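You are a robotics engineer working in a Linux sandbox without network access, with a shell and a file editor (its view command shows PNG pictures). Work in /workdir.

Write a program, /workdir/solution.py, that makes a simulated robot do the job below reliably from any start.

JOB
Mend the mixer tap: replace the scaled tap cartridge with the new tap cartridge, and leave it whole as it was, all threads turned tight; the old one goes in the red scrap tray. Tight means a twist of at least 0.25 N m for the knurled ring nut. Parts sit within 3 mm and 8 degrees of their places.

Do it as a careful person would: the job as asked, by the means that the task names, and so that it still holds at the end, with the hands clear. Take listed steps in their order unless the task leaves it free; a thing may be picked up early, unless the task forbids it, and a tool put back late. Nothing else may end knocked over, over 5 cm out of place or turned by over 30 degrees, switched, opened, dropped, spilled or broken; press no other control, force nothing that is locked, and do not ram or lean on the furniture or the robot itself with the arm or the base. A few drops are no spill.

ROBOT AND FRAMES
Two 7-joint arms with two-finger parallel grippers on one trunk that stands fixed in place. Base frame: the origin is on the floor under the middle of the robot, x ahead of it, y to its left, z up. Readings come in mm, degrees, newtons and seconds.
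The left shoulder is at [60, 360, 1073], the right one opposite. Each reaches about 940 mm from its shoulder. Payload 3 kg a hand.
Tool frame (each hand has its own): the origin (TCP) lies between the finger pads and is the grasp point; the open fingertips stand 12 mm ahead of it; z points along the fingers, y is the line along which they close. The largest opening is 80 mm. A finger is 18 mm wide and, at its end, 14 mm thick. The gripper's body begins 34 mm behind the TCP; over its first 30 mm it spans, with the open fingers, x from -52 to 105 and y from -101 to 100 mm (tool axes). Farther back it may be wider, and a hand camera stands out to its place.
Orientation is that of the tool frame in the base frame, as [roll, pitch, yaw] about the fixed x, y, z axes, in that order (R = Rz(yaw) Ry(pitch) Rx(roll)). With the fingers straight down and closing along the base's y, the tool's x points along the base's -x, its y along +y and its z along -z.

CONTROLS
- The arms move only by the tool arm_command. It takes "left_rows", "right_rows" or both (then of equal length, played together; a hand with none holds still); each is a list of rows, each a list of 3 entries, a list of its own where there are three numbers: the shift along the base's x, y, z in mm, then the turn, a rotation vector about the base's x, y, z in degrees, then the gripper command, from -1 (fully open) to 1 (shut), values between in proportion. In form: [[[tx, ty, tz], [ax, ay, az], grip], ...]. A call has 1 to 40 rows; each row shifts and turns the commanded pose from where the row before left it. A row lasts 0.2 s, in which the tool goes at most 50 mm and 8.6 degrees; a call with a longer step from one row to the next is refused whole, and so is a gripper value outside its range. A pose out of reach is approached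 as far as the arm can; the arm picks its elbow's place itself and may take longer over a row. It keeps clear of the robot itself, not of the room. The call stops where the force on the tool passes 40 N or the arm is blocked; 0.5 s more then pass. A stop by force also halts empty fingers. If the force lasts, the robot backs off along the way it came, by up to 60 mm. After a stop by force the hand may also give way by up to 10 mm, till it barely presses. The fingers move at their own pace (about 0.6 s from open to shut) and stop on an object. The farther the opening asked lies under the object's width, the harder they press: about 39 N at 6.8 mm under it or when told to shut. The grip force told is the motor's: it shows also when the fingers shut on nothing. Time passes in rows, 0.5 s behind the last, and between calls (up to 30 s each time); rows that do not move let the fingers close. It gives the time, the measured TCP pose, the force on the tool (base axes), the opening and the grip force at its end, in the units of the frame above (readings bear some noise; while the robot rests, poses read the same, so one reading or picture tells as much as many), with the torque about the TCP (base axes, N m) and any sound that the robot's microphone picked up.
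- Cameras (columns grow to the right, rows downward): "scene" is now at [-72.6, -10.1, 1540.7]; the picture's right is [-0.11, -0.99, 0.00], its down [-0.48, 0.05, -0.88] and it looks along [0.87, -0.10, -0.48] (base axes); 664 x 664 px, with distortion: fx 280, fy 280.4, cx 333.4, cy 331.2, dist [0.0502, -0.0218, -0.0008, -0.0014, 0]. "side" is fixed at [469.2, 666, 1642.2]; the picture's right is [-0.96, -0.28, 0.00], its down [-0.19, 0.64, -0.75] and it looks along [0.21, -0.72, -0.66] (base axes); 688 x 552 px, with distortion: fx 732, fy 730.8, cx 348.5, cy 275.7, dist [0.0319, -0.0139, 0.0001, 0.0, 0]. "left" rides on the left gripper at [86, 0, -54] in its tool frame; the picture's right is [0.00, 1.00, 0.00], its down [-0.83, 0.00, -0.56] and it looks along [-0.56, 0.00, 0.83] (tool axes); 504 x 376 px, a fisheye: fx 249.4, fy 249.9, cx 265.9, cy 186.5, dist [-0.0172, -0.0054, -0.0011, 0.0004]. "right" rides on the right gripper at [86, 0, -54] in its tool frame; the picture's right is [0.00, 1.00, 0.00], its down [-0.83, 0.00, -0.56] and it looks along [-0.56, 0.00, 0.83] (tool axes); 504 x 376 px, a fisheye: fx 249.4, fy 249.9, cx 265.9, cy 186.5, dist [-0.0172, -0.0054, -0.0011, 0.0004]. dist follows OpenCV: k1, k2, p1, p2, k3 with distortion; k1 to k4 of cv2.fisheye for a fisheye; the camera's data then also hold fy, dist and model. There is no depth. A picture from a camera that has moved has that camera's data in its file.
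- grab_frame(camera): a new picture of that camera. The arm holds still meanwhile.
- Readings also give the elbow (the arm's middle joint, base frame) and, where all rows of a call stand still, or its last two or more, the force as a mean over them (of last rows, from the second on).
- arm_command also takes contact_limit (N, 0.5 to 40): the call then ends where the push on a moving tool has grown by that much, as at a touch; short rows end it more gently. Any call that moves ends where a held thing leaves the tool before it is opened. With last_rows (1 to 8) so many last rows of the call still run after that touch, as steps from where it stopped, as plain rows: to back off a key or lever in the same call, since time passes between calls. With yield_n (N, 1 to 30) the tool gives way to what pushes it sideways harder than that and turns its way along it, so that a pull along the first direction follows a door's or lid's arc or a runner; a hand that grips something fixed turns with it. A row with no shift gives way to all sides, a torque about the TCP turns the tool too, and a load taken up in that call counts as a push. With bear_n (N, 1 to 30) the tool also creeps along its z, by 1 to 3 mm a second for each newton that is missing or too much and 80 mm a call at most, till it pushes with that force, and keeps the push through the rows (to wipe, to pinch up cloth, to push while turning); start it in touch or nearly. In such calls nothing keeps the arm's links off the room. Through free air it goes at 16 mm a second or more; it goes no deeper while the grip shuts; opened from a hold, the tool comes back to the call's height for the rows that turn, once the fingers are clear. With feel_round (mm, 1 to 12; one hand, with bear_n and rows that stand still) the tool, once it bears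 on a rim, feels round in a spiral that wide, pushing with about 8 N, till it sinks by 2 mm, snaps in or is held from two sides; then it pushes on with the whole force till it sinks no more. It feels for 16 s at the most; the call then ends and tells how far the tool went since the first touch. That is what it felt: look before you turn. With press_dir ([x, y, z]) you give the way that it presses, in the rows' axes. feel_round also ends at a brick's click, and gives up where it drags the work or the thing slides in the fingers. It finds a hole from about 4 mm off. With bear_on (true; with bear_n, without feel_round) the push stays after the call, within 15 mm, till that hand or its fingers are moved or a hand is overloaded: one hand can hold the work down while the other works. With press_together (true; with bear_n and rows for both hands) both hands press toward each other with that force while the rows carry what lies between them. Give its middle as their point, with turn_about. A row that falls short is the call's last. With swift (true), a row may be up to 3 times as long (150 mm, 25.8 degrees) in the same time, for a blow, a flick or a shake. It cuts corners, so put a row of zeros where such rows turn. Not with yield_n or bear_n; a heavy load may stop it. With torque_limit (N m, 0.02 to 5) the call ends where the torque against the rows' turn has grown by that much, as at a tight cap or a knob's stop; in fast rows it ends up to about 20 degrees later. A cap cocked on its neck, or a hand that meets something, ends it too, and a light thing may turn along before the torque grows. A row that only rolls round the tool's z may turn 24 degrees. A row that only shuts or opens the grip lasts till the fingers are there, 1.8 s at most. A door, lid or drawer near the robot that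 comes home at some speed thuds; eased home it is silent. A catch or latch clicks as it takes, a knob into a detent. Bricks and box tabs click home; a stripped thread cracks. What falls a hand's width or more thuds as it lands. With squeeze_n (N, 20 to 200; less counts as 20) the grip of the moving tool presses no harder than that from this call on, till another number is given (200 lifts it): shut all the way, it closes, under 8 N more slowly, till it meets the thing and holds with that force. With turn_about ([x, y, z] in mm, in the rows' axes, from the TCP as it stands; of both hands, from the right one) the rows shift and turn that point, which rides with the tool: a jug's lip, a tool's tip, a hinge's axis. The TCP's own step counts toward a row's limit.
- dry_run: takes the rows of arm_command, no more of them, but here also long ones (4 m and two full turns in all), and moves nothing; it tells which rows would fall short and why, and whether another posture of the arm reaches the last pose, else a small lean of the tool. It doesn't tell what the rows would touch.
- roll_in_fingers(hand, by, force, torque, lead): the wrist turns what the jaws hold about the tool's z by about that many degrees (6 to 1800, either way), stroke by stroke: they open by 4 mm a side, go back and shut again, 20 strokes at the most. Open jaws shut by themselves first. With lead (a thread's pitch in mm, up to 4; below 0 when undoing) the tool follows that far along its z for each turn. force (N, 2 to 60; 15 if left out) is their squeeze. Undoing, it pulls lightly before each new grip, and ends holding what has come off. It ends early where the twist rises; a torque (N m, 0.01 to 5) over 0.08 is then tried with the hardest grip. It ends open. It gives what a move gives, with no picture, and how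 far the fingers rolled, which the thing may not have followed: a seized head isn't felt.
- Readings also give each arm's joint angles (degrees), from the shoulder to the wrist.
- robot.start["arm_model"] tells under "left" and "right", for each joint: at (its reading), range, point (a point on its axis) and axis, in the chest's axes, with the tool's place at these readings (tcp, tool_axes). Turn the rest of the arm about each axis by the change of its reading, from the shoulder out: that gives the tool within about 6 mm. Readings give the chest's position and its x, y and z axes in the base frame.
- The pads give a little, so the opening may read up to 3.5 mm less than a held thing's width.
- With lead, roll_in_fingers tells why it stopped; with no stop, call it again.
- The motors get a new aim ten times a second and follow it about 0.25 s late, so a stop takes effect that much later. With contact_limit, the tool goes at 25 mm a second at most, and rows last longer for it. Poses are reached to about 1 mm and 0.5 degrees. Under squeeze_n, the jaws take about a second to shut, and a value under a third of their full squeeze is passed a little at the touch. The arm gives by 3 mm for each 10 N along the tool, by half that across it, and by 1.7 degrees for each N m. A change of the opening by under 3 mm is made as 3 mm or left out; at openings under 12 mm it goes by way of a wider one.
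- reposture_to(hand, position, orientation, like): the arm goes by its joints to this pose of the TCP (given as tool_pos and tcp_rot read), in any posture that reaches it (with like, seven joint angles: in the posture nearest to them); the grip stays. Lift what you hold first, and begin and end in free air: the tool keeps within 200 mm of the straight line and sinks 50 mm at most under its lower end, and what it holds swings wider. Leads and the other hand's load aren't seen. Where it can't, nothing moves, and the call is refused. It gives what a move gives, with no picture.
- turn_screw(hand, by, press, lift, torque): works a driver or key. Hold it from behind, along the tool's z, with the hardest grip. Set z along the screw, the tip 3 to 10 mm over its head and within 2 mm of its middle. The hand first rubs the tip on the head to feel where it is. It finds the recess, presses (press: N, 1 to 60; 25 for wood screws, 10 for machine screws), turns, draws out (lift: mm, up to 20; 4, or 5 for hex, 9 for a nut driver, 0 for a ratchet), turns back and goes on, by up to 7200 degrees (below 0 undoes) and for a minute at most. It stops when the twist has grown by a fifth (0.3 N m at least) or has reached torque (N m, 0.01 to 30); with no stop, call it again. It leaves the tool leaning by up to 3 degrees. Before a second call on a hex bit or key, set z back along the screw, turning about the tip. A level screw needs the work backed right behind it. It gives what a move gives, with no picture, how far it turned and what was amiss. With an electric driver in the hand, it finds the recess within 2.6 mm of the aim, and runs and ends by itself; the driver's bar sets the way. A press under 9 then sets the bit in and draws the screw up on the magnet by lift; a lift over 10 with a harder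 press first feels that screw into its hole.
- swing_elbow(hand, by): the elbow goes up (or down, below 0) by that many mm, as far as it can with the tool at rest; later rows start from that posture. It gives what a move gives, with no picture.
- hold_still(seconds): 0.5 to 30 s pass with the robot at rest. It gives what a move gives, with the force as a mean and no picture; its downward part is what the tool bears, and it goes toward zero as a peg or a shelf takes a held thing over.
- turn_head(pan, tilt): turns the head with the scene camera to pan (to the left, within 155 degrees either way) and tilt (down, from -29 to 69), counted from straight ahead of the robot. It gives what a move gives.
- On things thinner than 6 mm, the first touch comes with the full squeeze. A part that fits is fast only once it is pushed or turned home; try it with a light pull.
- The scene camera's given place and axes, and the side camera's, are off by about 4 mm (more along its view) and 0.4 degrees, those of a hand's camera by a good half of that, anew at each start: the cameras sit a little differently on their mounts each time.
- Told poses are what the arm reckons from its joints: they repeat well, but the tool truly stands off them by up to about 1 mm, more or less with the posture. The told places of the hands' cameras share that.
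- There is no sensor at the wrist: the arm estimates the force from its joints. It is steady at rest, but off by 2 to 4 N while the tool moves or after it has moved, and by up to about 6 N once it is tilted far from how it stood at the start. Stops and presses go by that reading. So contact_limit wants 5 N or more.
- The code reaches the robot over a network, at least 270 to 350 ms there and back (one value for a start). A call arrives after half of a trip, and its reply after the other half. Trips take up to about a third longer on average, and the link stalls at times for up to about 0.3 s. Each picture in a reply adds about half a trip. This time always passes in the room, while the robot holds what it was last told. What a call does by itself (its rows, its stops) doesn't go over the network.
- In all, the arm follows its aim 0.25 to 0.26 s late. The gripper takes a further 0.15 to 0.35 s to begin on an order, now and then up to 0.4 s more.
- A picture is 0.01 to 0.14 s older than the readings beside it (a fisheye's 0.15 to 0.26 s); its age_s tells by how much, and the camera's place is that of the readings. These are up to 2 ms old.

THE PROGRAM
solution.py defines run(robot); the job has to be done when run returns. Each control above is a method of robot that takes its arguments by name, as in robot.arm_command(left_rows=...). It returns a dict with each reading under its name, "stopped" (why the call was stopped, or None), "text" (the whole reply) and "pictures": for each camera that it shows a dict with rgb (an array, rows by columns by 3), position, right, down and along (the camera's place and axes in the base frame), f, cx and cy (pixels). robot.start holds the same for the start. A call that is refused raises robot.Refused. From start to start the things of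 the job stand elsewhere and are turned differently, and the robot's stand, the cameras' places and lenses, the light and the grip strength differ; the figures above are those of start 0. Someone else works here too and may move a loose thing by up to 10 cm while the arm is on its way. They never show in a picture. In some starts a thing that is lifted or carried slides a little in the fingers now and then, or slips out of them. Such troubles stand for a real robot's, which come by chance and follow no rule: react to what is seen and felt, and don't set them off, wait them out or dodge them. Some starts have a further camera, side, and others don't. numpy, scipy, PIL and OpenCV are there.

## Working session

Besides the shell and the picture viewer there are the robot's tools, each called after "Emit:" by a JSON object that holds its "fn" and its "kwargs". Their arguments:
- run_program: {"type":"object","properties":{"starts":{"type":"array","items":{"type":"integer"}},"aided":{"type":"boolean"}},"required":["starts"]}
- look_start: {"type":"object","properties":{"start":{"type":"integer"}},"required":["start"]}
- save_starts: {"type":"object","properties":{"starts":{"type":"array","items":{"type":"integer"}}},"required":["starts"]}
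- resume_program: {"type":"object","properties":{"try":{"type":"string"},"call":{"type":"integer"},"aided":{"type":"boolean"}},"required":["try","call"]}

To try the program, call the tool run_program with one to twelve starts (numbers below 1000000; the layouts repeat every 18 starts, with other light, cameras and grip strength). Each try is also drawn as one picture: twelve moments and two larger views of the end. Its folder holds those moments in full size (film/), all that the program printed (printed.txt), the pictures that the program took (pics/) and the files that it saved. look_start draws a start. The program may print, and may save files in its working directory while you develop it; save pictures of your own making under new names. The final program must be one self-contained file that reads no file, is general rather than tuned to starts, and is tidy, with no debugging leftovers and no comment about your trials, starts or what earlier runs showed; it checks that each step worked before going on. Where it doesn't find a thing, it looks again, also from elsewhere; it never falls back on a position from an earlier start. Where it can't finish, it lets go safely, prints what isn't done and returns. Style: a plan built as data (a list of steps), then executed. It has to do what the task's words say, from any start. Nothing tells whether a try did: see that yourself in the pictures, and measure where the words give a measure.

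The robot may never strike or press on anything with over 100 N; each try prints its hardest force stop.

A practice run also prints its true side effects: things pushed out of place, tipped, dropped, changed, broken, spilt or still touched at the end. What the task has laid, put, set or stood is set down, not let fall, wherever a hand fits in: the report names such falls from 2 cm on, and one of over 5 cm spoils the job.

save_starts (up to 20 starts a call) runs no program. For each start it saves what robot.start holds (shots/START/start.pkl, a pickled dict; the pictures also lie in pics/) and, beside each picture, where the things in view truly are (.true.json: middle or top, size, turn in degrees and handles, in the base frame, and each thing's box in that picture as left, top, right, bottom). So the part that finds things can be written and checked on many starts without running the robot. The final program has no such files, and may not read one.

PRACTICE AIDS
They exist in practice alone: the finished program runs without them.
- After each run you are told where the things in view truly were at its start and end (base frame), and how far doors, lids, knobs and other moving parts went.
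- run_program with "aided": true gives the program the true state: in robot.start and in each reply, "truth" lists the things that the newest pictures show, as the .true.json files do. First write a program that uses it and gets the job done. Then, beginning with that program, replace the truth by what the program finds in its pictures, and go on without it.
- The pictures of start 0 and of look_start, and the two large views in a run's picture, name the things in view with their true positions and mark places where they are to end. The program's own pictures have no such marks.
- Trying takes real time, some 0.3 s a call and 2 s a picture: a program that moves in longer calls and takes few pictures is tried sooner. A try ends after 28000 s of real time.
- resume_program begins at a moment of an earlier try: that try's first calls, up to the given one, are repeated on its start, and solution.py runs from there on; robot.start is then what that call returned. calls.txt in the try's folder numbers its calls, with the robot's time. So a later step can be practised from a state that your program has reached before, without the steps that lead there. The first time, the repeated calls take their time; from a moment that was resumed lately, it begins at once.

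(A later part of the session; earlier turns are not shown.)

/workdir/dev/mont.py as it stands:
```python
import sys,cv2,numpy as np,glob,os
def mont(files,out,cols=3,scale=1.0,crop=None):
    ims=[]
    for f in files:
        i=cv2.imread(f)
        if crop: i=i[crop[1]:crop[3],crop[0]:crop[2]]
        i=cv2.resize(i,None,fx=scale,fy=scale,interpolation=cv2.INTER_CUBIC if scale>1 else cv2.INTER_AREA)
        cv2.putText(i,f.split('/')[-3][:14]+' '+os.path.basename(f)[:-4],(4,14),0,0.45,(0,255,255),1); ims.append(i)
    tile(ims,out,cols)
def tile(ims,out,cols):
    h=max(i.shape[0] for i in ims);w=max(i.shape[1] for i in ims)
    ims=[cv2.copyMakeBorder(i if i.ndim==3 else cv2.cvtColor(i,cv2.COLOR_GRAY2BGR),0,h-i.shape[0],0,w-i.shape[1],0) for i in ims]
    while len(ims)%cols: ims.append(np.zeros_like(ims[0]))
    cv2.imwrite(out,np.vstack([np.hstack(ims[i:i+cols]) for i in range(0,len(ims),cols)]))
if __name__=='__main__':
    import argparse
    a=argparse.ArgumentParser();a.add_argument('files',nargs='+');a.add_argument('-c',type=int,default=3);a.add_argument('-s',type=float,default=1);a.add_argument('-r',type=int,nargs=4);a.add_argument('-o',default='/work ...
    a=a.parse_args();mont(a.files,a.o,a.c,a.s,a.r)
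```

```bash
cd /workdir/dev; cat src/40_scene.py src/50_planning.py
```

```text
# ---------------------------------------------------------------------------------------------
# What is known of the worktop
# ---------------------------------------------------------------------------------------------

class Chart:
    """Values over the floor plan in front of the robot."""
    CELL, CORNER, SIZE = 2.0, np.array([-100.0, -1100.0]), (700, 1100)

    def __init__(self, values):
        self.values = np.float32(values)

    @classmethod
    def cells(cls, points):
        return tuple(np.clip((points[..., axis] - cls.CORNER[axis]) / cls.CELL + 0.5, 0, size - 1).astype(int)
                     for axis, size in enumerate(cls.SIZE))

    @classmethod
    def places(cls, height, every=1):
        x, y = np.indices(cls.SIZE, np.float32)[:, ::every, ::every] * cls.CELL + cls.CORNER[:, None, None]
        return np.stack([x, y, 0 * x + height], -1)

    @classmethod
    def depth_in(cls, mask):
        """How far inside a region each place lies."""
        return Chart(cls.CELL * cv2.distanceTransform(np.uint8(mask), cv2.DIST_L2, 5))

    def at(self, points):
        return self.values[self.cells(points)]


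class Relief(Chart):
    """The height of bodies on the worktop, widened by a margin, and no lower than a floor."""

    def __init__(self, bodies, level, margin=0.0, floor=0.0):
        self.level = level
        heights = np.full(self.SIZE, level + floor, np.float32)
        for body in bodies:
            points = place(body.pose, body.shape.skin)
            np.maximum.at(heights, self.cells(points), points[:, 2])
        heights = cv2.morphologyEx(heights, cv2.MORPH_CLOSE, np.ones((9, 9), np.uint8))
        width = 2 * round(margin / self.CELL) + 1
        super().__init__(cv2.dilate(heights, cv2.getStructuringElement(cv2.MORPH_ELLIPSE, (width, width))))

    def lack(self, poses, points):
        """How far each pose has to rise for its points to be clear; negative where it may sink."""
        lacks = []
        for batch in np.array_split(np.float32(poses.reshape(-1, 4, 4)), poses.size // 3200 + 1):
            placed = place(batch, np.float32(points))
            lacks.append((self.at(placed) - placed[..., 2]).max(-1))
        return np.concatenate(lacks).reshape(poses.shape[:-2])


def peaks(values, size, count):
    """The indices of the highest local maxima."""
    found = np.argwhere((values == cv2.dilate(values, np.ones((size, size), np.uint8))) & (values > 0.1))
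    return [tuple(index) for index in found[np.argsort(-values[tuple(found.T)])[:count]]]


def find_tap(views):
    """The best fit of the tap on its slab, whose height is not known yet."""
    evidences, guesses = [Evidence(view, beyond=0.3) for view in views], []
    offsets = shift(*grid(*[np.arange(-60, 61, 15)] * 2))
    for evidence in evidences:
        view, granite = evidence.view, evidence.layers[MATERIALS.index("granite")]
        for pixel in peaks(blur(np.maximum(granite, 0), 14), 61, 2):
            ray = view.ground(view.eye[2] - 1)[pixel] - view.eye
            for depth, yaw in itertools.product(np.geomspace(220, 720, 13), range(0, 180, 15)):
                poses = shift(*view.eye + depth * ray) @ offsets @ turn(z=yaw) @ shift(-40, 0, -SLAB_TOP)
                template = Template(Body(SLAB, poses[len(poses) // 2]), evidence, 5, occluders=[])
                scores = template.score(poses, 6) * template.pixels_per_mm ** 2
                guesses.append((scores.max(), poses[scores.argmax()]))
    if not guesses:
        return None
    pose = max(guesses, key=lambda guess: guess[0])[1]
    pose = refine(Body(SLAB, pose), evidences, [15, 15, 25, 0, 0, 8, 0], (8, 3)).body.pose
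    fits = [refine(Body(WHOLE_TAP, pose @ either), evidences, [6, 6, 12, 0, 0, 3, 0], (4, 1.5))
            for either in (EYE, shift(80) @ turn(z=180))]
    return max(fits, key=lambda fit: fit.score)


class Scene:
    """The worktop, the tap on it and the things of the job."""

    def __init__(self):
        self.things = things_of_the_job()
        self.tap = EYE
        self.wood = np.zeros(Chart.SIZE, np.float32)
        self.inland = Chart(self.wood)
        self.speckle = None
        self.setbacks, self.random = 0, np.random.default_rng(0)

    @property
    def level(self):
        return self.tap[2, 3]

    def seat(self, part):
        return self.tap @ shift(z=part.seat)

    def on_axis(self, body, within):
        return norm(body.middle[:2] - origin(self.tap)[:2]) < within + norm(body.shape.middle[:2])

    def move_tap(self, pose):
        self.tap = pose
        for part in self.things.values():
            if part.state == ON_TAP:
                part.pose = self.seat(part)

    def bodies(self, without=None, states=(GLIMPSED, LOOSE, ON_TAP)):
        things = [thing for thing in self.things.values() if thing.state in states and thing is not without]
        return [Body(SLAB, self.tap), Body(TAP, self.tap), *things]

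    def relief(self, margin, without=None, floor=0.0):
        return Relief(self.bodies(without), self.level, margin, floor)

    def whims(self, count):
        """Costs that make for a different choice after a setback."""
        return self.random.uniform(0, 6 * min(self.setbacks, 4), count)

    def supports(self, thing):
        """The relief of what a thing may lie on."""
        tray = self.things["tray"]
        trays = [tray] if tray.state != LOST else []
        return Relief([Body(SLAB, self.tap), *trays] if isinstance(thing, Part) else [], self.level)

    def chart(self, view):
        """Adds the wood that a view shows to the worktop's outline."""
        places = Chart.places(self.level)
        seen = sample(np.float32(view.like["wood"] * view.lit), *view.project(places))
        self.wood = np.maximum(self.wood, seen * (angle_between(view.eye - places, UP) < 66))
        mask = cv2.morphologyEx(np.uint8(blur(self.wood, 2) > 0.4), cv2.MORPH_OPEN, np.ones((11, 11), np.uint8))
        mask[norm(places - origin(self.tap @ shift(40))) < 110] = 1
        labels = cv2.connectedComponents(mask)[1]
        hull = cv2.convexHull(cv2.findNonZero(np.uint8(labels == labels[Chart.cells(origin(self.tap))])))
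        self.inland = Chart.depth_in(cv2.fillConvexPoly(np.zeros_like(mask), hull, 1))

    def learn_speckle(self, views):
        """Remembers the pattern on the slab, so that things lying on it stand out later."""
        rows, columns = np.indices((150, 260))
        points = place(self.tap, np.stack([columns - 90, rows - 75, 0 * rows + SLAB_TOP], -1))
        total, weight = np.zeros((2, *rows.shape), np.float32)
        for view in views:
            seen = sample(np.float32(view.lit), *view.project(points)) > 0.99
            for body in [view.hand, *self.bodies()[1:]]:
                seen[seen] = ~body.hides(points[seen], view.eye)
            seen = cv2.erode(np.uint8(seen), np.ones((5, 5), np.uint8))
            total += seen * whiten(sample(view.light, *view.project(points)), 1.5)
            weight += seen
        self.speckle = np.dstack([total / np.maximum(weight, 1), np.float32(weight > 0)])

    def speckle_match(self, view):
        """For each pixel, how far it looks as the bare slab should; 1 where that is not known."""
        points = place(invert(self.tap), view.ground(self.level + SLAB_TOP))
        expected, known = np.moveaxis(sample(self.speckle, points[..., 0] + 90, points[..., 1] + 75), -1, 0)
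        sigma = max(0.8, 1.5 * view.lens[0] / norm(view.eye - origin(self.tap @ shift(40, 0, SLAB_TOP))))
        expected, seen = whiten(expected, 0.6 * sigma), whiten(view.light, sigma)
        both, first, second = (blur(image, 2.5 * sigma) for image in (expected * seen, expected ** 2, seen ** 2))
        return np.maximum(ramp(both / np.sqrt(first * second + 0.05), 0.2, 0.55), 1 - known)

    def beyond_edge(self, view):
        """The pixels that look past the worktop."""
        inland = self.inland.at(view.ground(self.level))
        strange = np.uint8((view.like["wood"] < 0.3) & (inland < 60))
        labels = cv2.connectedComponents(strange)[1]
        outside = np.isin(labels, labels[(inland < 4) & (strange > 0)]) | (inland < 4)
        return cv2.dilate(np.uint8(outside), np.ones((5, 5), np.uint8))

    def evidence(self, view, thing):
        """What a view says about a thing, given all the others."""
        known = self.bodies(thing, states=(GLIMPSED, LOOSE, ON_TAP, HELD))
        beyond = self.beyond_edge(view)
        calibrated = self.speckle is not None and not np.allclose(view.pose, view.told)
        return Evidence(view, known, beyond, self.speckle_match(view) if calibrated else None)

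    def lookouts(self, near):
        """Points to look at in a search: twice the likeliest, then all of the worktop, the nearest first."""
        places = Chart.places(self.level, every=90).reshape(-1, 3)
        places = places[self.inland.at(places) > 10]
        first = np.array([near[0], near[1], self.level])
        return [first, first, *places[np.argsort(norm(places - first))]]

    def hot_spots(self, thing, evidences, count):
        """The places where the views show most of a thing's colour."""
        places = Chart.places(0, every=3)
        places[..., 2] = self.supports(thing).at(places) + min(thing.shape.middle[2], 25)
        layer, heat = MATERIALS.index(thing.colour), 0
        for evidence in evidences:
            steep = ramp(angle_between(evidence.view.eye - places, UP), 62, 48)
            heat += steep * sample(np.maximum(evidence.layers[layer], 0), *evidence.view.project(places))
        heat = blur(np.float32(heat * (self.inland.at(places) > 12)), thing.shape.radius / 18)
        return [places[index] for index in peaks(heat, 13, count)]

    def match(self, thing, point, evidences, leaning=False):
        """The best fit of a thing that lies near a point: on the level, or else leaning on something."""
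        shape, supports = thing.shape, self.supports(thing)
        step = (0.8 * shape.radius + 15) / 6
        offsets = shift(*grid(*[np.arange(-6, 7) * step] * 2)) @ shift(*point)
        orientations = any_orientations(thing) if leaning else thing.orientations()
        batches = (offsets @ orientation @ shift(*-shape.middle) for orientation in orientations)
        batches = (shift(z=supports.lack(poses, shape.skin[::7])) @ poses for poses in batches)
        return best_fit(thing, batches, evidences, step, leaning)

    def match_on_tap(self, part, evidences):
        """The best fit of a part that has come to lie on top of the tap."""
        offsets = shift(*grid([-12, -6, 0, 6, 12], [-12, -6, 0, 6, 12], np.arange(-12, 45, 6))) @ self.seat(part)
        spins = turn(z=np.arange(0, 360, 20) if part.keyed else [0])
        batches = (offsets @ shift(z=part.shape.middle[2]) @ orientation @ shift(z=-part.shape.middle[2])
                   for orientation in [*spins, *any_orientations(part)])
        return best_fit(part, batches, evidences, 6, leaning=True)

    def sightings(self, thing, views, count, also=()):
        """Fits of a thing at the likeliest places in some views, the best first, and the evidence."""
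        evidences = [self.evidence(view, thing) for view in views]
        points = [*also, *(point for point in self.hot_spots(thing, evidences, count)
                           if all(norm((point - other)[:2]) > 15 for other in also))]
        fits = [self.match(thing, point, evidences) for point in points]
        return sorted(fits, key=lambda fit: -fit.quality), evidences


def any_orientations(part):
    return turn(*Rotation.random(90 if part.rolls else 450, 0).as_rotvec(degrees=True).T)


def best_fit(thing, batches, evidences, step, leaning):
    """The best fit of a thing, starting from batches of poses that differ only by their place."""
    guesses = []
    for poses in batches:
        body = Body(thing.shape, poses[len(poses) // 2])
        scores = sum(Template(body, evidence, 5).score(poses, 0.6 * step) for evidence in evidences)
        guesses.append((scores.max(), poses[scores.argmax()]))
    guesses.sort(key=lambda guess: -guess[0])
    fits = []
    for _, pose in guesses[:8]:
        spread = [step, step, step, 18, 18, 18, 0] if leaning else freedom(thing, pose, step, 12)
        fits.append(refine(Body(thing.shape, pose), evidences, spread, (0.5 * step, 0.2 * step, 0.08 * step)))
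    return max(fits, key=lambda fit: fit.score)


def freedom(thing, pose, distance, angle):
    """The spread for refining a thing that stays on the surface that it lies on."""
    axial = abs(pose[2, 2]) > 0.99
    rolling = isinstance(thing, Part) and thing.rolls and thing.keyed and not axial
    return [distance, distance, 0, 0, 0, angle * (thing.keyed or not axial), 90 * rolling]


# ---------------------------------------------------------------------------------------------
# Choosing poses and routes
# ---------------------------------------------------------------------------------------------

APPROACH = 45.0         # the straight stretch to and from a grip
HEADROOM = 440.0        # how high the wrist may be over the worktop, under what hangs there
YAWS = np.arange(-180, 180, 15)


def effort(arm, poses, relief, points):
    """What each pose costs an arm; infinite if it is out of reach or the points would hit something."""
    costs = np.full(len(poses), np.inf)
    free = np.flatnonzero(relief.lack(poses, points) < -1)
    if len(free):
        joints, reached, knuckles = arm.chain.solve(poses[free])
        forearm = np.linspace(knuckles[:, 3], knuckles[:, 5], 6)
        below = relief.at(forearm[..., None, :] + rotate(turn(z=YAWS[::3]), np.array([60, 0, 0])))
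        clear = (below.max(-1) + 65 < forearm[..., 2]).all(0) & (forearm[-1, :, 2] < relief.level + HEADROOM)
        costs[free] = np.where(reached & clear, arm.chain.strain(joints), np.inf)
    return costs


def tilt_cost(tilts):
    return np.abs(tilts) / 10 + (tilts / 13) ** 2


def route(arm, goal, scene):
    """Poses that lead to a goal: straight up, across above everything, and straight down."""
    start = arm.pose
    tilts = [swing(-UP, pose[:3, 2]) for pose in (start, goal)]
    yaws = [heading((turn(*-tilt) @ pose @ DOWN)[:3, 0]) for tilt, pose in zip(tilts, (start, goal))]
    bearing = wrap(np.diff(heading(origin(np.array([start, goal])) - arm.chain.shoulder))[0])
    wanted = bearing - arm.chain.roll_sign * (arm.chain.solve(goal[None])[0][0, 6] - arm.joints[6])
    yaws[1] = yaws[0] + wanted + wrap(yaws[1] - yaws[0] - wanted)
    pace = 25 if arm.load else 40
    count = int(max(norm(origin(goal - start)[:2]) / pace,
                    np.hypot(yaws[1] - yaws[0], norm(tilts[1] - tilts[0])) / 8)) + 2
    poses = (shift(*np.linspace(origin(start) * [1, 1, 0], origin(goal) * [1, 1, 0], count).T)
             @ turn(*np.linspace(*tilts, count).T) @ turn(z=np.linspace(*yaws, count)) @ DOWN)
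    ends = np.array([start[2, 3], goal[2, 3]])
    heights = np.maximum(scene.relief(margin=22, floor=55).lack(poses, arm.skin) + 25, ends.min())
    heights[[0, -1]] = np.maximum(heights[[0, -1]], ends)
    apart = np.abs(np.subtract.outer(np.arange(count), np.arange(count)))
    poses = shift(z=(heights - 1.2 * pace * apart).max(1)) @ poses
    return [poses[0], *poses, poses[-1], goal], pace


def viewpoint(arm, scene, point, size, ranges, earlier=None):
    """The cost of the best pose for looking at something of a size, unlike an earlier eye, and the pose."""
    ranges, tilts, yaws = grid(ranges, [-30, 0, 30], YAWS)
    poses = shift(*point) @ turn(z=yaws) @ DOWN @ turn(y=tilts) @ shift(z=-ranges)
    rays = place(poses, arm.camera)[:, 0] - point
    way = point + np.linspace(0.15, 1, 16)[:, None, None] * rays
    gaps = np.min([body.distance(way).min(0) for body in scene.bodies() if norm(body.middle - point) > 25], 0)
    costs = (effort(arm, poses, scene.relief(margin=15, floor=60), arm.skin + 15 * UP) + 4 * ranges / size
             + np.abs(tilts) / 4 + 30 * ramp(gaps, 18, -5) + norm(turn_between(arm.pose, poses)) / 60
             + scene.whims(len(poses)))
    if earlier is not None:
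        costs += 30 * ramp(angle_between(rays, earlier - point), 48, 0)
    return costs.min(), poses[costs.argmin()]


@dataclass
class Grip:
    """A way for an arm to hold a part: the hand's pose in the part's frame."""
    arm: Arm
    grasp: np.ndarray
    width: float
    opening: float
    cost: float


def usual_grasps(part):
    """The grasps with which a part goes onto the tap, their widths and how awkward they are."""
    offsets = YAWS[np.abs(YAWS) <= part.leeway]
    return (part.usual_grasp(offsets), np.full(len(offsets), part.holds[0][1]),
            np.abs(offsets) / (5 if part.keyed else 30))


def all_grasps(part):
    """Grasps across and along a part's axis as it lies, their widths and how awkward they are."""
    up = part.pose[2, :3]
    spins = part.spin + YAWS if abs(up[2]) > 0.9 else heading(up) + YAWS
    (height, width), spins_and_leans = np.transpose(part.holds), (spins, np.arange(-180, 180, 7.5))
    hold, spin, lean = grid(range(len(height)), *spins_and_leans)
    across = shift(z=height[hold]) @ turn(z=spin) @ DOWN @ turn(y=lean)
    spin, lean = grid(spins, [-90, 90])
    along = shift(z=part.length / 2) @ turn(z=spin) @ turn(x=lean) @ shift(z=-part.wall)
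    grasps = np.concatenate([across, along])
    widths = np.concatenate([width[hold], np.full(len(along), part.length)])
    hands = part.pose @ grasps
    tilt, slant = angle_between(hands[:, :3, 2], -UP), np.abs(90 - angle_between(hands[:, :3, 1], UP))
    costs = tilt_cost(tilt) + 0.5 * slant + np.concatenate([4 * hold, np.full(len(along), 25)])
    keep = np.flatnonzero((tilt < 76) & (slant < 35))
    x, y, z = np.moveaxis(place(invert(grasps[keep]), part.shape.skin[::2]), -1, 0)
    in_the_way = (z < -31) | ((np.abs(x) < 11) & (np.abs(y) > widths[keep, None] / 2 + 1) & (z < FINGERTIP + 1))
    keep = keep[~in_the_way.any(1)]
    return grasps[keep], widths[keep], costs[keep]


def grips(arm, scene, part, grasps, widths, costs):
    """Those of the grasps that an arm can take, the best first."""
    relief, costs, found = scene.relief(margin=2, without=part), costs + scene.whims(len(costs)), []
    for width in set(widths):
        left = np.flatnonzero(widths == width)
        for price, gap in ((0, 26), (6, 16), (20, 8)):
            opening = min(80, width + gap)
            hands, skin = part.pose @ grasps[left], hand_points(opening)
            totals = price + costs[left] + effort(arm, hands, relief, skin)
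            free = np.isfinite(totals)
            totals[free] += effort(arm, hands[free] @ shift(z=-APPROACH), relief, skin)
            free = np.isfinite(totals)
            found += [Grip(arm, grasps[index], width, opening, total)
                      for index, total in zip(left[free], totals[free])]
            left = left[~free]
    return sorted(found, key=lambda grip: grip.cost)


def free_spots(scene, part, arm):
    """Places on bare wood where an arm can easily get at a part, and what each costs."""
    places = Chart.places(scene.level, every=9).reshape(-1, 3)
    room = Chart.depth_in(scene.relief(0, without=part).values < scene.level + 1).at(places)
    inland = scene.inland.at(places)
    keep = (room > part.shape.radius + 25) & (inland > 70) & (Chart(blur(scene.wood, 8)).at(places) > 0.4)
    places, room, inland = places[keep], room[keep], inland[keep]
    costs = (0.06 * norm(places - origin(scene.tap)) + 25 * ramp(room - part.shape.radius, 75, 25)
             + 25 * ramp(inland, 190, 70) + scene.whims(len(places)))
    for thing in scene.bodies(part, states=(GLIMPSED,))[2:]:
        costs += 10 * ramp(thing.distance(places), 150, 80)
    joints, reached, _ = arm.chain.solve(shift(*places.T) @ shift(z=100) @ DOWN)
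    joints[:, 6] = 0
    costs += np.where(reached, arm.chain.strain(joints), np.inf)
    best = np.argsort(costs)[:np.isfinite(costs).sum()]
    best = best[np.unique(np.round(places[best] / 54), axis=0, return_index=True)[1]]
    return places[best], costs[best]


@dataclass
class Move:
    """A grip, and the hand's pose for setting the part down from it."""
    grip: Grip
    pose: np.ndarray
    stance: int
    cost: float


def plan_move(scene, part, options, spots, spot_costs, stance_costs):
    """The best way to set a part down on one of the spots, with one of the grips; None if there is none."""
    if not options or not len(spots):
        return None
    tilts = np.arange(-45, 76, 7.5)
    hands = DOWN @ turn(y=-tilts)
    choices = []
    for grip in options[:400]:
        parts = hands @ invert(grip.grasp)
        stances = part.stance(parts)
        heights = -place(parts, part.shape.skin[::3])[..., 2].min(-1)
        drops = np.maximum(2 - place(hands, hand_points(grip.opening)[::3])[..., 2].min(-1) - heights, 0)
        askew = np.where(stances == UPRIGHT, angle_between(parts[:, :3, 2], UP), 0)
        costs = grip.cost + np.array(stance_costs)[stances] + tilt_cost(tilts) + 0.6 * askew + 3 * drops
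        choices += [(costs[index], grip, shift(z=heights[index] + drops[index]) @ hands[index], stances[index])
                    for index in np.flatnonzero((drops < 8) & np.isfinite(costs))]
    choices.sort(key=lambda choice: choice[0])
    relief, best, tried = scene.relief(margin=8, without=part), None, set()
    spot, yaws = grid(range(len(spots)), YAWS)
    for cost, grip, hand, stance in choices:
        if best and cost + spot_costs.min() >= best.cost or len(tried) >= 24:
            break
        kind = (grip.arm, *np.round(hand[2, [0, 3]] * [50, 0.1]))
        if kind in tried:
            continue
        tried.add(kind)
        middle = place(hand @ invert(grip.grasp), part.shape.middle)[0] * [1, 1, 0]
        poses = shift(*spots[spot].T) @ turn(z=yaws) @ shift(*-middle) @ hand
        skin = hand_points(grip.opening)[::3]
        load = place(invert(grip.grasp), part.shape.skin[::9])
        costs = cost + spot_costs[spot] + effort(grip.arm, shift(z=1.5) @ poses, relief, np.vstack([skin, load]))
        costs += norm(turn_between(part.pose @ grip.grasp, poses)) / 30
        if costs.min() < (best.cost if best else np.inf):
            best = Move(grip, poses[costs.argmin()], stance, costs.min())
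    return best
```

```bash
cd /workdir/dev; cat src/60_handling.py
```

```text
# ---------------------------------------------------------------------------------------------
# Finding, picking up and setting down
# ---------------------------------------------------------------------------------------------

SEEN, SURE = 0.25, 0.45         # qualities of a fit that is worth a closer look, and of one to go by


def difference(thing, pose):
    """By how many mm and degrees a pose differs from a thing's, as far as it shows."""
    turned = norm(turn_between(thing.pose, pose)) if thing.keyed else angle_between(thing.pose[:3, 2], pose[:3, 2])
    return norm(Body(thing.shape, pose).middle - thing.middle), turned


class Handler:
    """Both arms at the worktop. One of them works at a time; the main one is nearest to the tap."""

    def __init__(self, robot):
        readings = dict(robot.start)
        self.arms = [Arm(robot, side, readings) for side in ("left", "right")]
        self.main = self.arms[0]
        self.scene = Scene()

    def go(self, arm, goal):
        arm.follow(*route(arm, goal, self.scene))
        arm.settle(goal, tolerance=4)

    def retire(self, arm):
        if not arm.retired:
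            self.go(arm, arm.rest)

    def travel(self, arm, goal):
        for other in self.arms:
            if other is not arm:
                self.retire(other)
        self.go(arm, goal)

    def look_from(self, arm, pose):
        arm.jaws(80, now=False)
        self.travel(arm, pose)
        return arm.view()

    def look_at(self, point, size, ranges, earlier=None):
        """A view of a point by whichever arm is better placed; None if neither can."""
        choices = []
        for arm in self.arms:
            cost, pose = viewpoint(arm, self.scene, point, size, ranges, earlier)
            choices.append((cost + 10 * arm.retired + 10 * (arm is not self.main), arm, pose))
        cost, arm, pose = min(choices, key=lambda choice: choice[0])
        return self.look_from(arm, pose) if np.isfinite(cost) else None

    def inspect(self, thing, point, follow_up=True):
        """Looks closely, from two sides, at a point; returns whether a thing was found there."""
        scene, size, views = self.scene, thing.shape.radius, []
        for _ in range(2):
            ranges = max(75, 1.4 * size) * np.array([1, 1.3, 1.7, 2.3, 3])
            views.append(self.look_at(point, size, ranges, views[0].eye if views else None))
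            if not views[-1]:
                return False
        (fit, *_), evidences = scene.sightings(thing, views, 2, also=[point])
        if fit.quality > SURE and norm(fit.body.middle[:2] - point[:2]) > 60 and follow_up:
            return self.inspect(thing, fit.body.middle, follow_up=False)
        if isinstance(thing, Part) and fit.quality < 0.85:
            others = [scene.match(thing, fit.body.middle if fit.quality > SEEN else point, evidences, True)]
            if norm((point - origin(scene.tap))[:2]) < 70:
                others.append(scene.match_on_tap(thing, evidences))
            fit = max([fit, *others], key=lambda other: other.score * (1.12 if other is fit else 1))
        if fit.quality < SURE:
            return False
        thing.pose, thing.state = fit.body.pose, LOOSE
        if isinstance(thing, Part) and np.less(difference(thing, scene.seat(thing)), (8, 8)).all():
            thing.pose, thing.state = scene.seat(thing), ON_TAP
        return True

    def locate(self, thing):
        """Finds out just where a thing is, searching the worktop if need be."""
        if thing.state not in (LOST, GLIMPSED) or thing.state == GLIMPSED and self.inspect(thing, thing.middle):
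            return
        scene, thing.state, view, looked = self.scene, LOST, None, []
        for point in scene.lookouts(thing.middle):
            view = self.look_at(point, 200, [170, 215], view and view.eye)
            for fit in scene.sightings(thing, [view], 3)[0] if view else ():
                middle = fit.body.middle
                if fit.quality > SEEN and all(norm(middle - other) > 25 for other in looked):
                    if self.inspect(thing, middle):
                        return
                    looked.append(middle)
        if not self.inspect(thing, origin(scene.tap) + 140 * UP):
            raise GiveUp(f"the {thing.name} is nowhere to be seen")

    def confirm(self, arm, thing):
        """Makes sure that a thing still lies where it is thought to."""
        evidences = [self.scene.evidence(arm.view(), thing)]
        spins = (0, 90, 180, 270) if thing.keyed and isinstance(thing, Part) and thing.rolls else (0,)
        fit = max((refine(Body(thing.shape, thing.pose @ turn(z=spin)), evidences,
                          freedom(thing, thing.pose, 4, 8), (2.5, 1.2, 0.6), stiffness=0.5) for spin in spins),
                  key=lambda fit: fit.score)
        shifted, turned = difference(thing, fit.body.pose)
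        if fit.quality < 0.8 * SURE:
            thing.state = GLIMPSED
        elif shifted > 2 or turned > 2:
            thing.pose = fit.body.pose
        if thing.state == GLIMPSED or shifted > 10 or turned > 20:
            raise Setback(f"the {thing.name} is not where it was")

    def check_hold(self, arm):
        """Looks whether the load has slid or turned in the jaws."""
        part = arm.load
        evidences = [self.scene.evidence(arm.view(), part)]
        fit = max((refine(Body(part.shape, shift(z=-sag) @ part.pose), evidences,
                          [3, 0.3, 3, 0, 8, 0, 4 * part.keyed], axes=arm.pose, stiffness=1) for sag in (0, 6, 12)),
                  key=lambda fit: fit.score)
        x, _, z = origin(invert(arm.pose) @ fit.body.pose @ arm.grasp)
        change = turn_between(EYE, invert(part.pose) @ fit.body.pose)
        if abs(x) > 2.8 or abs(z) > 3.5 or norm(change[:2]) > 4:
            part.pose = fit.body.pose
        elif part.keyed:
            part.pose = part.pose @ turn(z=change[2])
        arm.grasp = invert(part.pose) @ arm.pose

    def pick(self, part, grip):
        arm = grip.arm
        arm.jaws(grip.opening, now=False)
        self.travel(arm, part.pose @ grip.grasp @ shift(z=-APPROACH))
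        if part.state != ON_TAP:
            self.confirm(arm, part)
        self.seize(part, grip)
        arm.hold(part, grip.grasp)
        if not self.lift(arm):
            raise Setback(f"the {part.name} is stuck")

    def seize(self, part, grip):
        """Goes the last stretch to a part and shuts the jaws on it."""
        arm, goal = grip.arm, part.pose @ grip.grasp
        arm.settle(goal @ shift(z=-APPROACH), tolerance=1.5)
        if not arm.creep(goal, limit=8):
            arm.settle(goal)
            arm.jaws(0)
            if abs(arm.opening + 1 - grip.width) < 3:
                return
        if part.state != ON_TAP:
            part.state = GLIMPSED
        raise Setback(f"the jaws did not get hold of the {part.name}")

    def lift(self, arm, limit=40):
        """Draws the load slowly off the tap; lets go of it if it is fast there."""
        part = arm.load
        if self.scene.on_axis(part, 30) and arm.follow([shift(z=24) @ arm.pose], 2, contact_limit=limit):
            arm.release(GLIMPSED)
        return part.state == HELD

    def back_off(self, arm):
        arm.follow([arm.pose @ shift(z=-APPROACH)], 15)

    def carry(self, part, move, into=None):
        """Takes a part, unless it is held already, and sets it down, perhaps into another thing."""
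        arm = move.grip.arm
        if part.state != HELD:
            self.pick(part, move.grip)
        self.travel(arm, shift(z=30) @ move.pose)
        if into:
            self.confirm(arm, into)
        arm.follow([shift(z=-1.5) @ move.pose], 3, contact_limit=6)
        if arm.pose[2, 3] > move.pose[2, 3] + 16:
            raise Setback(f"something is in the way of the {part.name}")
        arm.release(LOOSE, move.grip.opening - arm.opening)
        self.back_off(arm)
        if angle_between(part.pose[:3, 2], UP) > 4:
            part.state = GLIMPSED
            return
        part.pose = moved_to(turn(*swing(part.pose[:3, 2], UP)) @ part.pose, origin(part.pose))
        part.pose[2, 3] = self.scene.supports(part).at(origin(part.pose))
        self.confirm(arm, part)

    def options(self, part):
        """All the grips that may move a part: the one it is held in, if it is."""
        for arm in self.arms:
            if arm.load is part:
                return [Grip(arm, arm.grasp, arm.width, min(arm.width + 18, 80), 0)]
        grasps, widths, costs = all_grasps(part)
        return sorted((grip for arm in self.arms
                       for grip in grips(arm, self.scene, part, grasps, widths, costs + 10 * (arm is not self.main))),
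                      key=lambda grip: grip.cost)

    def rearrange(self, part, arm):
        """Moves a part to a free spot within an arm's reach, and as far toward upright as one grip allows."""
        move = plan_move(self.scene, part, self.options(part), *free_spots(self.scene, part, arm),
                         stance_costs=(0, 100, 200, 300))
        if move:
            return self.carry(part, move)
        if part.state != HELD:
            part.state = GLIMPSED
        raise Setback(f"there is no way to move the {part.name}")

    def recover(self):
        """Frees the hands after a setback."""
        for arm in self.arms:
            if arm.load and self.lift(arm):
                self.check_hold(arm)
            elif arm.pose[2, 3] < self.scene.level + 190:
                if arm.grip == 1 and arm.opening > 4:
                    arm.jaws(arm.opening + 14)
                self.back_off(arm)
        for part in self.scene.things.values():
            if part.state == LOST and isinstance(part, Part) and self.scene.on_axis(part, 60):
                part.pose, part.state = shift(z=part.mouth) @ self.scene.seat(part), GLIMPSED
```

```bash
cd /workdir/dev; cat src/70_job.py; cat debug.py src/debug.py 2>/dev/null; cat sub.py util.py
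```

```text
# ---------------------------------------------------------------------------------------------
# The job
# ---------------------------------------------------------------------------------------------

TIGHT = 0.45            # N m of measured twist; the job asks for 0.25, and the reading is rough
SEATED = 1.6            # how far above its seat a part may stand


class Job(Handler):
    """The steps of the job. Each goes by where its part is, so it can be begun afresh at any point."""

    def survey(self):
        """Finds the tap, the worktop's outline and what else stands on it."""
        scene, views = self.scene, [arm.first_view for arm in self.arms]
        other_looks = itertools.product((-60, 120), self.arms)
        fit = find_tap(views)
        while not fit or fit.quality < SEEN:
            angle, arm = next(other_looks, (0, None))
            if not arm:
                raise GiveUp("the tap is nowhere to be seen")
            arm.roll(np.clip(angle, arm.room_to_roll(-1), arm.room_to_roll(1)))
            views.append(arm.view())
            fit = find_tap(views[-1:])
        for name in ("lever", "dome", "ring nut", "scaled cartridge"):
            scene.things[name].state = ON_TAP
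        scene.move_tap(fit.body.pose)
        self.main = min(self.arms, key=lambda arm: norm(arm.chain.shoulder - origin(scene.tap)))
        for view in views:
            scene.chart(view)
        self.glimpse(views)

    def glimpse(self, views):
        """Looks in some views for the things that have not been seen yet."""
        for thing in self.scene.things.values():
            if thing.state == LOST:
                fits, _ = self.scene.sightings(thing, views, 2)
                if fits and fits[0].quality > SEEN:
                    thing.pose, thing.state = fits[0].body.pose, GLIMPSED

    def measure(self, lever):
        """Gets the tap's height by touch, then its place and the camera's error from close views."""
        scene, arm = self.scene, self.main
        view = self.look_from(arm, self.over_tap(lever, 215))
        fit = refine(Body(WHOLE_TAP, scene.tap), [Evidence(view, beyond=0.3)], [5, 5, 5, 0, 0, 2, 0], (4, 1.5))
        scene.move_tap(fit.body.pose)
        scene.move_tap(shift(z=self.gauge(lever, force=6, doubt=15)) @ scene.tap)
        views = [self.look_from(arm, self.over_tap(lever, 215, offset)) for offset in (0, 90, 150)]
        bodies = [Body(SLAB, scene.tap), Body(TAP, scene.tap), scene.things["dome"], lever]
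        arm.correction, tap = calibrate([Evidence(view) for view in views], bodies)
        if rate(Body(WHOLE_TAP, tap), [Evidence(view, beyond=0.3) for view in views], 1.5).quality < SEEN:
            raise Setback("the tap does not look as it should")
        scene.move_tap(tap)
        scene.learn_speckle(views)
        self.glimpse(views)

    def over_tap(self, part, height, offset=0.0):
        """The main hand's easiest pose on the tap's axis, near a yaw counted from a part's usual one."""
        poses = self.scene.tap @ shift(z=height) @ turn(z=part.spin + offset + YAWS) @ DOWN
        costs = effort(self.main, poses, self.scene.relief(margin=2), hand_points(0) - 60 * UP) + np.abs(YAWS) / 3
        if not np.isfinite(costs.min()):
            raise GiveUp("the tap is out of reach")
        return poses[costs.argmin()]

    def gauge(self, part, force, doubt=4.0):
        """Presses the fingertips on top of a part on the tap; returns how far it stands above its seat."""
        arm, (height, opening) = self.main, part.crown
        touch = self.over_tap(part, part.seat + height + FINGERTIP)
        above = shift(z=doubt + 14) @ touch
        self.travel(arm, above)
        arm.jaws(opening)
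        arm.follow([shift(z=-doubt) @ touch], 3, contact_limit=6)
        arm.bear(force)
        excess = arm.pose[2, 3] - touch[2, 3]
        arm.follow([shift(z=APPROACH) @ touch], 20)
        return excess

    def usual_grip(self, part):
        """The main arm's best grip for taking a part to or from the tap; None if it has none."""
        return next(iter(grips(self.main, self.scene, part, *usual_grasps(part))), None)

    def grip_on_tap(self, part):
        grip = self.usual_grip(part)
        if not grip:
            raise GiveUp(f"the {part.name} cannot be reached")
        return grip

    def take_off(self, part):
        """Takes a part off the tap and leaves it standing on the worktop, ready to go back."""
        for _ in range(8):
            self.locate(part)
            if part.state == ON_TAP and part.name == "ring nut":
                self.unscrew(part)
            elif part.state == ON_TAP:
                self.pick(part, self.grip_on_tap(part))
            elif part.state == LOOSE and not self.scene.on_axis(part, 40) and self.usual_grip(part):
                return
            self.rearrange(part, self.main)
        raise Setback(f"the {part.name} would not stand")

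    def regrip(self, nut, way):
        """Takes a grip on the nut from which the wrist can roll far: clockwise for way 1."""
        arm = self.main
        height, width = nut.holds[0]
        middle = origin(self.scene.tap) + (nut.seat + NUT_TRAVEL + height) * UP
        if norm(origin(arm.pose) - middle) > 8:
            arm.jaws(width + 14, now=False)
            self.travel(arm, self.over_tap(nut, nut.seat + NUT_TRAVEL + height + APPROACH))
            if arm.creep(moved_to(arm.pose, middle), limit=8):
                raise Setback("the jaws do not get round the ring nut")
        else:
            arm.jaws(width + 14)
        arm.roll(arm.room_to_roll(-way))
        arm.settle(moved_to(turn(*swing(arm.pose[:3, 2], -UP)) @ arm.pose, middle), tolerance=0.8)
        arm.jaws(0)
        if abs(arm.opening - width) > 3:
            nut.state = GLIMPSED
            raise Setback("the jaws did not get hold of the ring nut")

    def unscrew(self, nut):
        """Turns the nut under a light pull until it rises freely."""
        arm = self.main
        for _ in range(14):
            self.regrip(nut, -1)
            height = arm.pose[2, 3]
            arm.roll(arm.room_to_roll(-1), rise=4)
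            if arm.pose[2, 3] > height + 2.7:
                nut.pose = arm.pose @ invert(nut.usual_grasp())
                arm.hold(nut, nut.usual_grasp())
                if self.lift(arm, limit=12):
                    return
                nut.pose, nut.state = self.scene.seat(nut), ON_TAP
        raise Setback("the ring nut does not come off")

    def scrap(self, part):
        """Puts a part into the tray, by way of the other arm if that is too far."""
        scene, tray = self.scene, self.scene.things["tray"]
        for _ in range(6):
            self.locate(part)
            if part.state == LOOSE and tray.state == LOOSE and self.lies_in(part, tray):
                return
            if part.state == HELD and tray.state != LOOSE:
                self.rearrange(part, self.main)
            self.locate(tray)
            x, y = grid([-15, 0, 15], [-25, 0, 25])
            move = plan_move(scene, part, self.options(part), place(tray.pose, np.stack([x, y, 0 * x + 4], -1)),
                             np.hypot(x, y) / 4, stance_costs=(0, 20, 20, 60))
            if move:
                self.carry(part, move, into=tray)
            else:
                self.rearrange(part, min(self.arms, key=lambda arm: norm(arm.chain.shoulder - tray.middle)))
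        raise Setback(f"the {part.name} would not go into the tray")

    @staticmethod
    def lies_in(part, tray):
        return (np.abs(place(invert(tray.pose), part.middle)[0]) < [42, 57, 44]).all()

    def fetch(self, part):
        """Gets a part into the main hand, in the grip with which it goes onto the tap."""
        for _ in range(8):
            self.locate(part)
            grip = self.usual_grip(part) if part.state == LOOSE else None
            if grip:
                self.pick(part, grip)
            if part.state == ON_TAP or self.main.load is part and self.well_held(part):
                return
            self.rearrange(part, self.main)
        raise Setback(f"the {part.name} would not stand")

    def well_held(self, part):
        grasp = self.main.grasp
        return angle_between(grasp[:3, 2], -UP) < 10 and norm(origin(grasp - part.usual_grasp())[:2]) < 7

    def offer(self, part):
        """Lowers the held part onto the tap, feels it into its guide and lets go of it there."""
        arm, seat = self.main, self.scene.seat(part)
        spins = turn(z=[0] if part.keyed else YAWS)
        hands = seat @ spins @ arm.grasp
        costs = effort(arm, shift(z=60) @ hands, self.scene.relief(2), hand_points(arm.opening))
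        seat = seat @ spins[np.argmin(costs + norm(turn_between(arm.pose, hands)) / 30)]
        self.travel(arm, shift(z=max(part.mouth + 18, TAP_TOP - part.seat + 10)) @ seat @ arm.grasp)
        self.check_hold(arm)
        if not self.well_held(part):
            raise Setback(f"the {part.name} has turned in the jaws")
        arm.settle(shift(z=part.mouth + 8) @ seat @ arm.grasp)
        arm.follow([seat @ arm.grasp], 3, contact_limit=7)
        feel, turns = dict(feel_round=3), [dict(yaws=[yaw / 4] * 4 + [0] * 3) for yaw in (5, -10, 14, -18)]
        for search in [{}, feel, *(turns + [feel] if part.keyed else [])]:
            arm.bear(10, **search)
            if part.pose[2, 3] - seat[2, 3] < part.mouth / 2:
                arm.release(ON_TAP)
                part.pose = seat
                return
        if self.lift(arm):
            self.rearrange(part, arm)
        raise Setback(f"the {part.name} does not go on")

    def screw_down(self, nut):
        """Turns the nut under a light push until it is tight."""
        arm, slack = self.main, []
        for _ in range(12):
            self.regrip(nut, 1)
            slack.append(arm.twist)
            while arm.room_to_roll(1) > 25 and arm.roll(arm.room_to_roll(1), 12, -2, torque_limit=TIGHT):
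                twists = []
                while len(twists) < 8 and max(twists, default=0) < TIGHT:
                    arm.roll(3)
                    twists.append(arm.twist - np.mean(slack))
                if max(twists) >= TIGHT:
                    arm.jaws(arm.opening + 14)
                    return
        raise Setback("the ring nut does not get tight")

    def fit(self, part):
        """Puts a part onto the tap and makes it fast; takes it off again if it does not sit right."""
        self.fetch(part)
        if part.state == HELD:
            self.offer(part)
        if part.name == "ring nut":
            self.screw_down(part)
        self.back_off(self.main)
        for force in (6,) if part.name == "ring nut" else (25, 30):
            if abs(self.gauge(part, force)) < SEATED:
                return
        self.take_off(part)
        raise Setback(f"the {part.name} did not sit right")

    def withdraw(self):
        for arm in self.arms:
            self.retire(arm)

    def let_go(self):
        """Sets down whatever is held and clears the hands."""
        self.recover()
        for arm in self.arms:
            if arm.load:
                self.rearrange(arm.load, arm)
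        self.withdraw()

    def insist(self, action, *things):
        """Carries out an action, beginning it afresh after each setback."""
        for self.scene.setbacks in range(12):
            try:
                if self.scene.setbacks:
                    self.recover()
                return action(self, *things)
            except (Setback, self.main.robot.Refused) as setback:
                print(f"  setback: {setback}")
        raise GiveUp("there were too many setbacks")


PLAN = [
    ("find the tap and the things around it", Job.survey),
    ("measure where the tap stands", Job.measure, "lever"),
    ("pull off the lever", Job.take_off, "lever"),
    ("pull off the dome", Job.take_off, "dome"),
    ("unscrew the ring nut", Job.take_off, "ring nut"),
    ("put the scaled cartridge into the tray", Job.scrap, "scaled cartridge"),
    ("seat the new cartridge", Job.fit, "new cartridge"),
    ("screw the ring nut tight", Job.fit, "ring nut"),
    ("push the dome on", Job.fit, "dome"),
    ("push the lever on", Job.fit, "lever"),
    ("clear the hands", Job.withdraw),
]


def run(robot):
    job = Job(robot)
    for index, (what, action, *names) in enumerate(PLAN):
        print(what)
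        try:
            job.insist(action, *(job.scene.things[name] for name in names))
        except GiveUp as reason:
            print(f"Stopping, as {reason}. Not done: " + "; ".join(step[0] for step in PLAN[index:]) + ".")
            with contextlib.suppress(GiveUp):
                job.insist(Job.let_go)
            return
    print("The tap is mended.")


# ======================= DEV ONLY =======================
import time, pickle, traceback
np.set_printoptions(precision=1, suppress=True, linewidth=200)
NM = {'lever': 'tap lever', 'dome': 'tap dome', 'ring nut': 'knurled ring nut', 'scaled cartridge': 'scaled tap cartridge', 'new cartridge': 'new tap cartridge', 'tray': 'tray', 'leaflet': 'tap leaflet'}
TRUTH = {}; VIEWS = []; DEPTH = [0]; LOG = []
class Spy:
    def __init__(s, robot): s.r = robot; s.start = robot.start; s.Refused = robot.Refused; s.n = 0; s.t = 0; s.hook = None
    def __getattr__(s, name):
        def call(**k):
            if s.hook: k = s.hook(name, k) or k
            o = getattr(s.r, name)(**k); s.n += 1; s.t = o.get('t', s.t)
            LOG.append((name, k, o))
            if name == 'grab_frame':
                for t in o.get('truth', []): TRUTH[t['name']] = (s.n, t)
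            if name == 'arm_command':
                h = 'left' if 'left_rows' in k else 'right'; rows = k[h + '_rows']
                ex = [l[:150] for l in o['text'].split('\n') if l and not l.startswith(('left_', 'right_', 't:', 'chest', 'head', 'left joints', 'right joints', 'stops so far', 'stopped in'))]
                r = Rotation.from_euler('xyz', o[h + '_tcp_rot'], True).as_matrix() @ DOWN[:3, :3]
                print('  ' * DEPTH[0] + f"#{s.n} t{s.t:.0f} {h[0]} n{len(rows)}", {a: b for a, b in k.items() if 'rows' not in a} or '', o[h + '_tool_pos'], 'yaw %.1f tilt %.1f' % (heading(r[:, 0]), angle_between(r[:, 2], UP)), 'F', o[h + '_force'], 'Tz', o[h + '_ft_torque'][2], 'w', o[h + '_opening'], ('STOP ' + o['stopped'].split(': ', 1)[-1][:40]) if o['stopped'] else '', ex or '')
            return o
        return call
def say(*a): print('  ' * DEPTH[0] + ' '.join(str(x) for x in a))
def versus(thing, pose=None):
    b = Body(thing.shape, thing.pose if pose is None else pose)
    s = f"{thing.name} {b.middle} tilt {angle_between(b.pose[:3, 2], UP):.0f} yaw {wrap(heading(b.pose[:3, 0]) - 180):.1f}"
    if NM[thing.name] in TRUTH:
        n, t = TRUTH[NM[thing.name]]; s += f" | TRUE#{n} {t.get('centre')} tilt {t.get('tilt')} yaw {t.get('yaw')}"
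    return s
def traced(cls, name):
    f = getattr(cls, name)
    def g(self, *a, **k):
        th = [x for x in a if isinstance(x, Thing)] or [x.load for x in a if isinstance(x, Arm) and x.load]
        say('>', name, *[t.name + ':' + t.state for t in th]); DEPTH[0] += 1
        try: r = f(self, *a, **k)
        finally: DEPTH[0] -= 1
        if name in ('inspect', 'confirm', 'check_hold', 'gauge'): say('<', name, r, *[versus(t) for t in th], *[t.state for t in th])
        return r
    setattr(cls, name, g)
for _n in 'inspect locate confirm check_hold pick carry rearrange recover gauge unscrew offer screw_down fetch take_off'.split(): traced(Job, _n)
_best_fit = best_fit
def best_fit(thing, batches, evidences, step, leaning):
    f = _best_fit(thing, batches, evidences, step, leaning); say('  fit', 'lean' if leaning else 'flat', 'q %.2f s %.0f' % (f.quality, f.score), versus(thing, f.body.pose)); return f
_refine = refine
def refine(body, evidences, spread, *a, **k):
    f = _refine(body, evidences, spread, *a, **k)
    if k.get('stiffness'): say('  refine q %.2f s %.0f' % (f.quality, f.score), f.body.middle - body.middle, turn_between(body.pose, f.body.pose))
    return f
_plan_move = plan_move
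def plan_move(scene, part, options, spots, *a, **k):
    t = time.time(); m = _plan_move(scene, part, options, spots, *a, **k)
    say('  plan_move', len(options), 'grips', len(spots), 'spots %.1fs' % (time.time() - t), m and (m.grip.arm.side, 'w', float(m.grip.width), 'grasp', origin(m.grip.grasp), 'picktilt %.0f' % angle_between((part.pose @ m.grip.grasp)[:3, 2], -UP), origin(m.pose), 'tilt %.0f' % angle_between(m.pose[:3, 2], -UP), 'stance', int(m.stance), 'cost %.0f' % m.cost)); return m
_calibrate = calibrate
def calibrate(ev, bodies):
    c, T = _calibrate(ev, bodies); say('calib', origin(c), turn_between(EYE, c), 'tap', origin(T), '%.2f' % heading(T[:3, 0]), TRUTH.get('tap dome', (0, {}))[1].get('centre')); return c, T
_run = run
def run(robot):
    spy = Spy(robot)
    try: _run(spy)
    except Exception: traceback.print_exc(); print(traceback.format_exc())
    finally: pickle.dump(dict(start=robot.start, log=LOG), open('log.pkl', 'wb'))
def sub(p,*pairs):
    p=p if p.endswith('.py') else __import__('glob').glob(f'src/{p}*.py')[0]
    s=open(p).read()
    for a,b in pairs:
        assert a in s,(p,a)
        s=s.replace(a,b)
    open(p,'w').write(s)
import pickle,glob,json,os,sys,time
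from core import *
from mont import tile
np.set_printoptions(precision=2,suppress=True,linewidth=170)
def poseof(p,R):
    T=np.eye(4);T[:3,:3]=R;T[:3,3]=p;return T
def data(run):
    return pickle.load(open(glob.glob(f'/workdir/runs/{run}*/data.pkl')[0],'rb'))
def draw(view,bodies,centre=None,half=60,scale=4,occ=None,gamma=.8,plain=False):
    h,w=view.rgb.shape[:2]
    if centre is None: l,t,r,b=0,0,w,h
    else:
        u,v=view.project(np.asarray(centre,float)); l,t=int(u)-half,int(v)-half; r,b=l+2*half,t+2*half
    M=np.array([[scale,0,-l*scale+(scale-1)/2],[0,scale,-t*scale+(scale-1)/2]],float)
    im=cv2.warpAffine(np.clip(255*(view.rgb[...,::-1]/255)**gamma,0,255).astype(np.uint8),M,(int((r-l)*scale),int((b-t)*scale)),flags=cv2.INTER_CUBIC)
    if plain: return im
    for B in bodies:
        p,_=B.shape.edges(place(invert(B.pose),view.eye)[0]); p=place(B.pose,p)
        ok=np.ones(len(p),bool)
        for O in (bodies if occ is None else occ): ok&=~O.hides(p,view.eye)
        if not ok.any(): continue
        u,v=view.project(p[ok])
        for x,y in zip(u,v): cv2.circle(im,(int(round((x*M[0,0]+M[0,2])*8)),int(round((y*M[1,1]+M[1,2])*8))),8 if scale>1.5 else 4,(0,255,0),-1,cv2.LINE_AA,3)
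    return im
def viewof(e,corr=EYE): return View(e['pic'],Body(hand_shape(round(e['w'])),poseof(e['p'],e['R'])),corr)
def tr(e,n): return next((t for t in e['truth'] if t['name']==n),None)
def heat(a,lim=3):
    a=np.clip(a/lim,-1,1); return np.uint8(np.dstack([np.maximum(-a,0)*.6,np.maximum(a,0),np.maximum(a,0)])*255)
RUNS=['016_start1','016_start3','016_start4','016_start5','016_start6','016_start7']
class Fake:
    def __init__(s,n): s.start=pickle.load(open(f'/workdir/shots/{n}/start.pkl','rb'))
def shot_truth(n):
    out={}
    for f in glob.glob(f'/workdir/shots/{n}/pics/*.true.json'):
        for t in json.load(open(f))['things']: out[t['name']]=t
    return out
SHOTS=sorted(int(x) for x in os.listdir('/workdir/shots') if x.isdigit())
```

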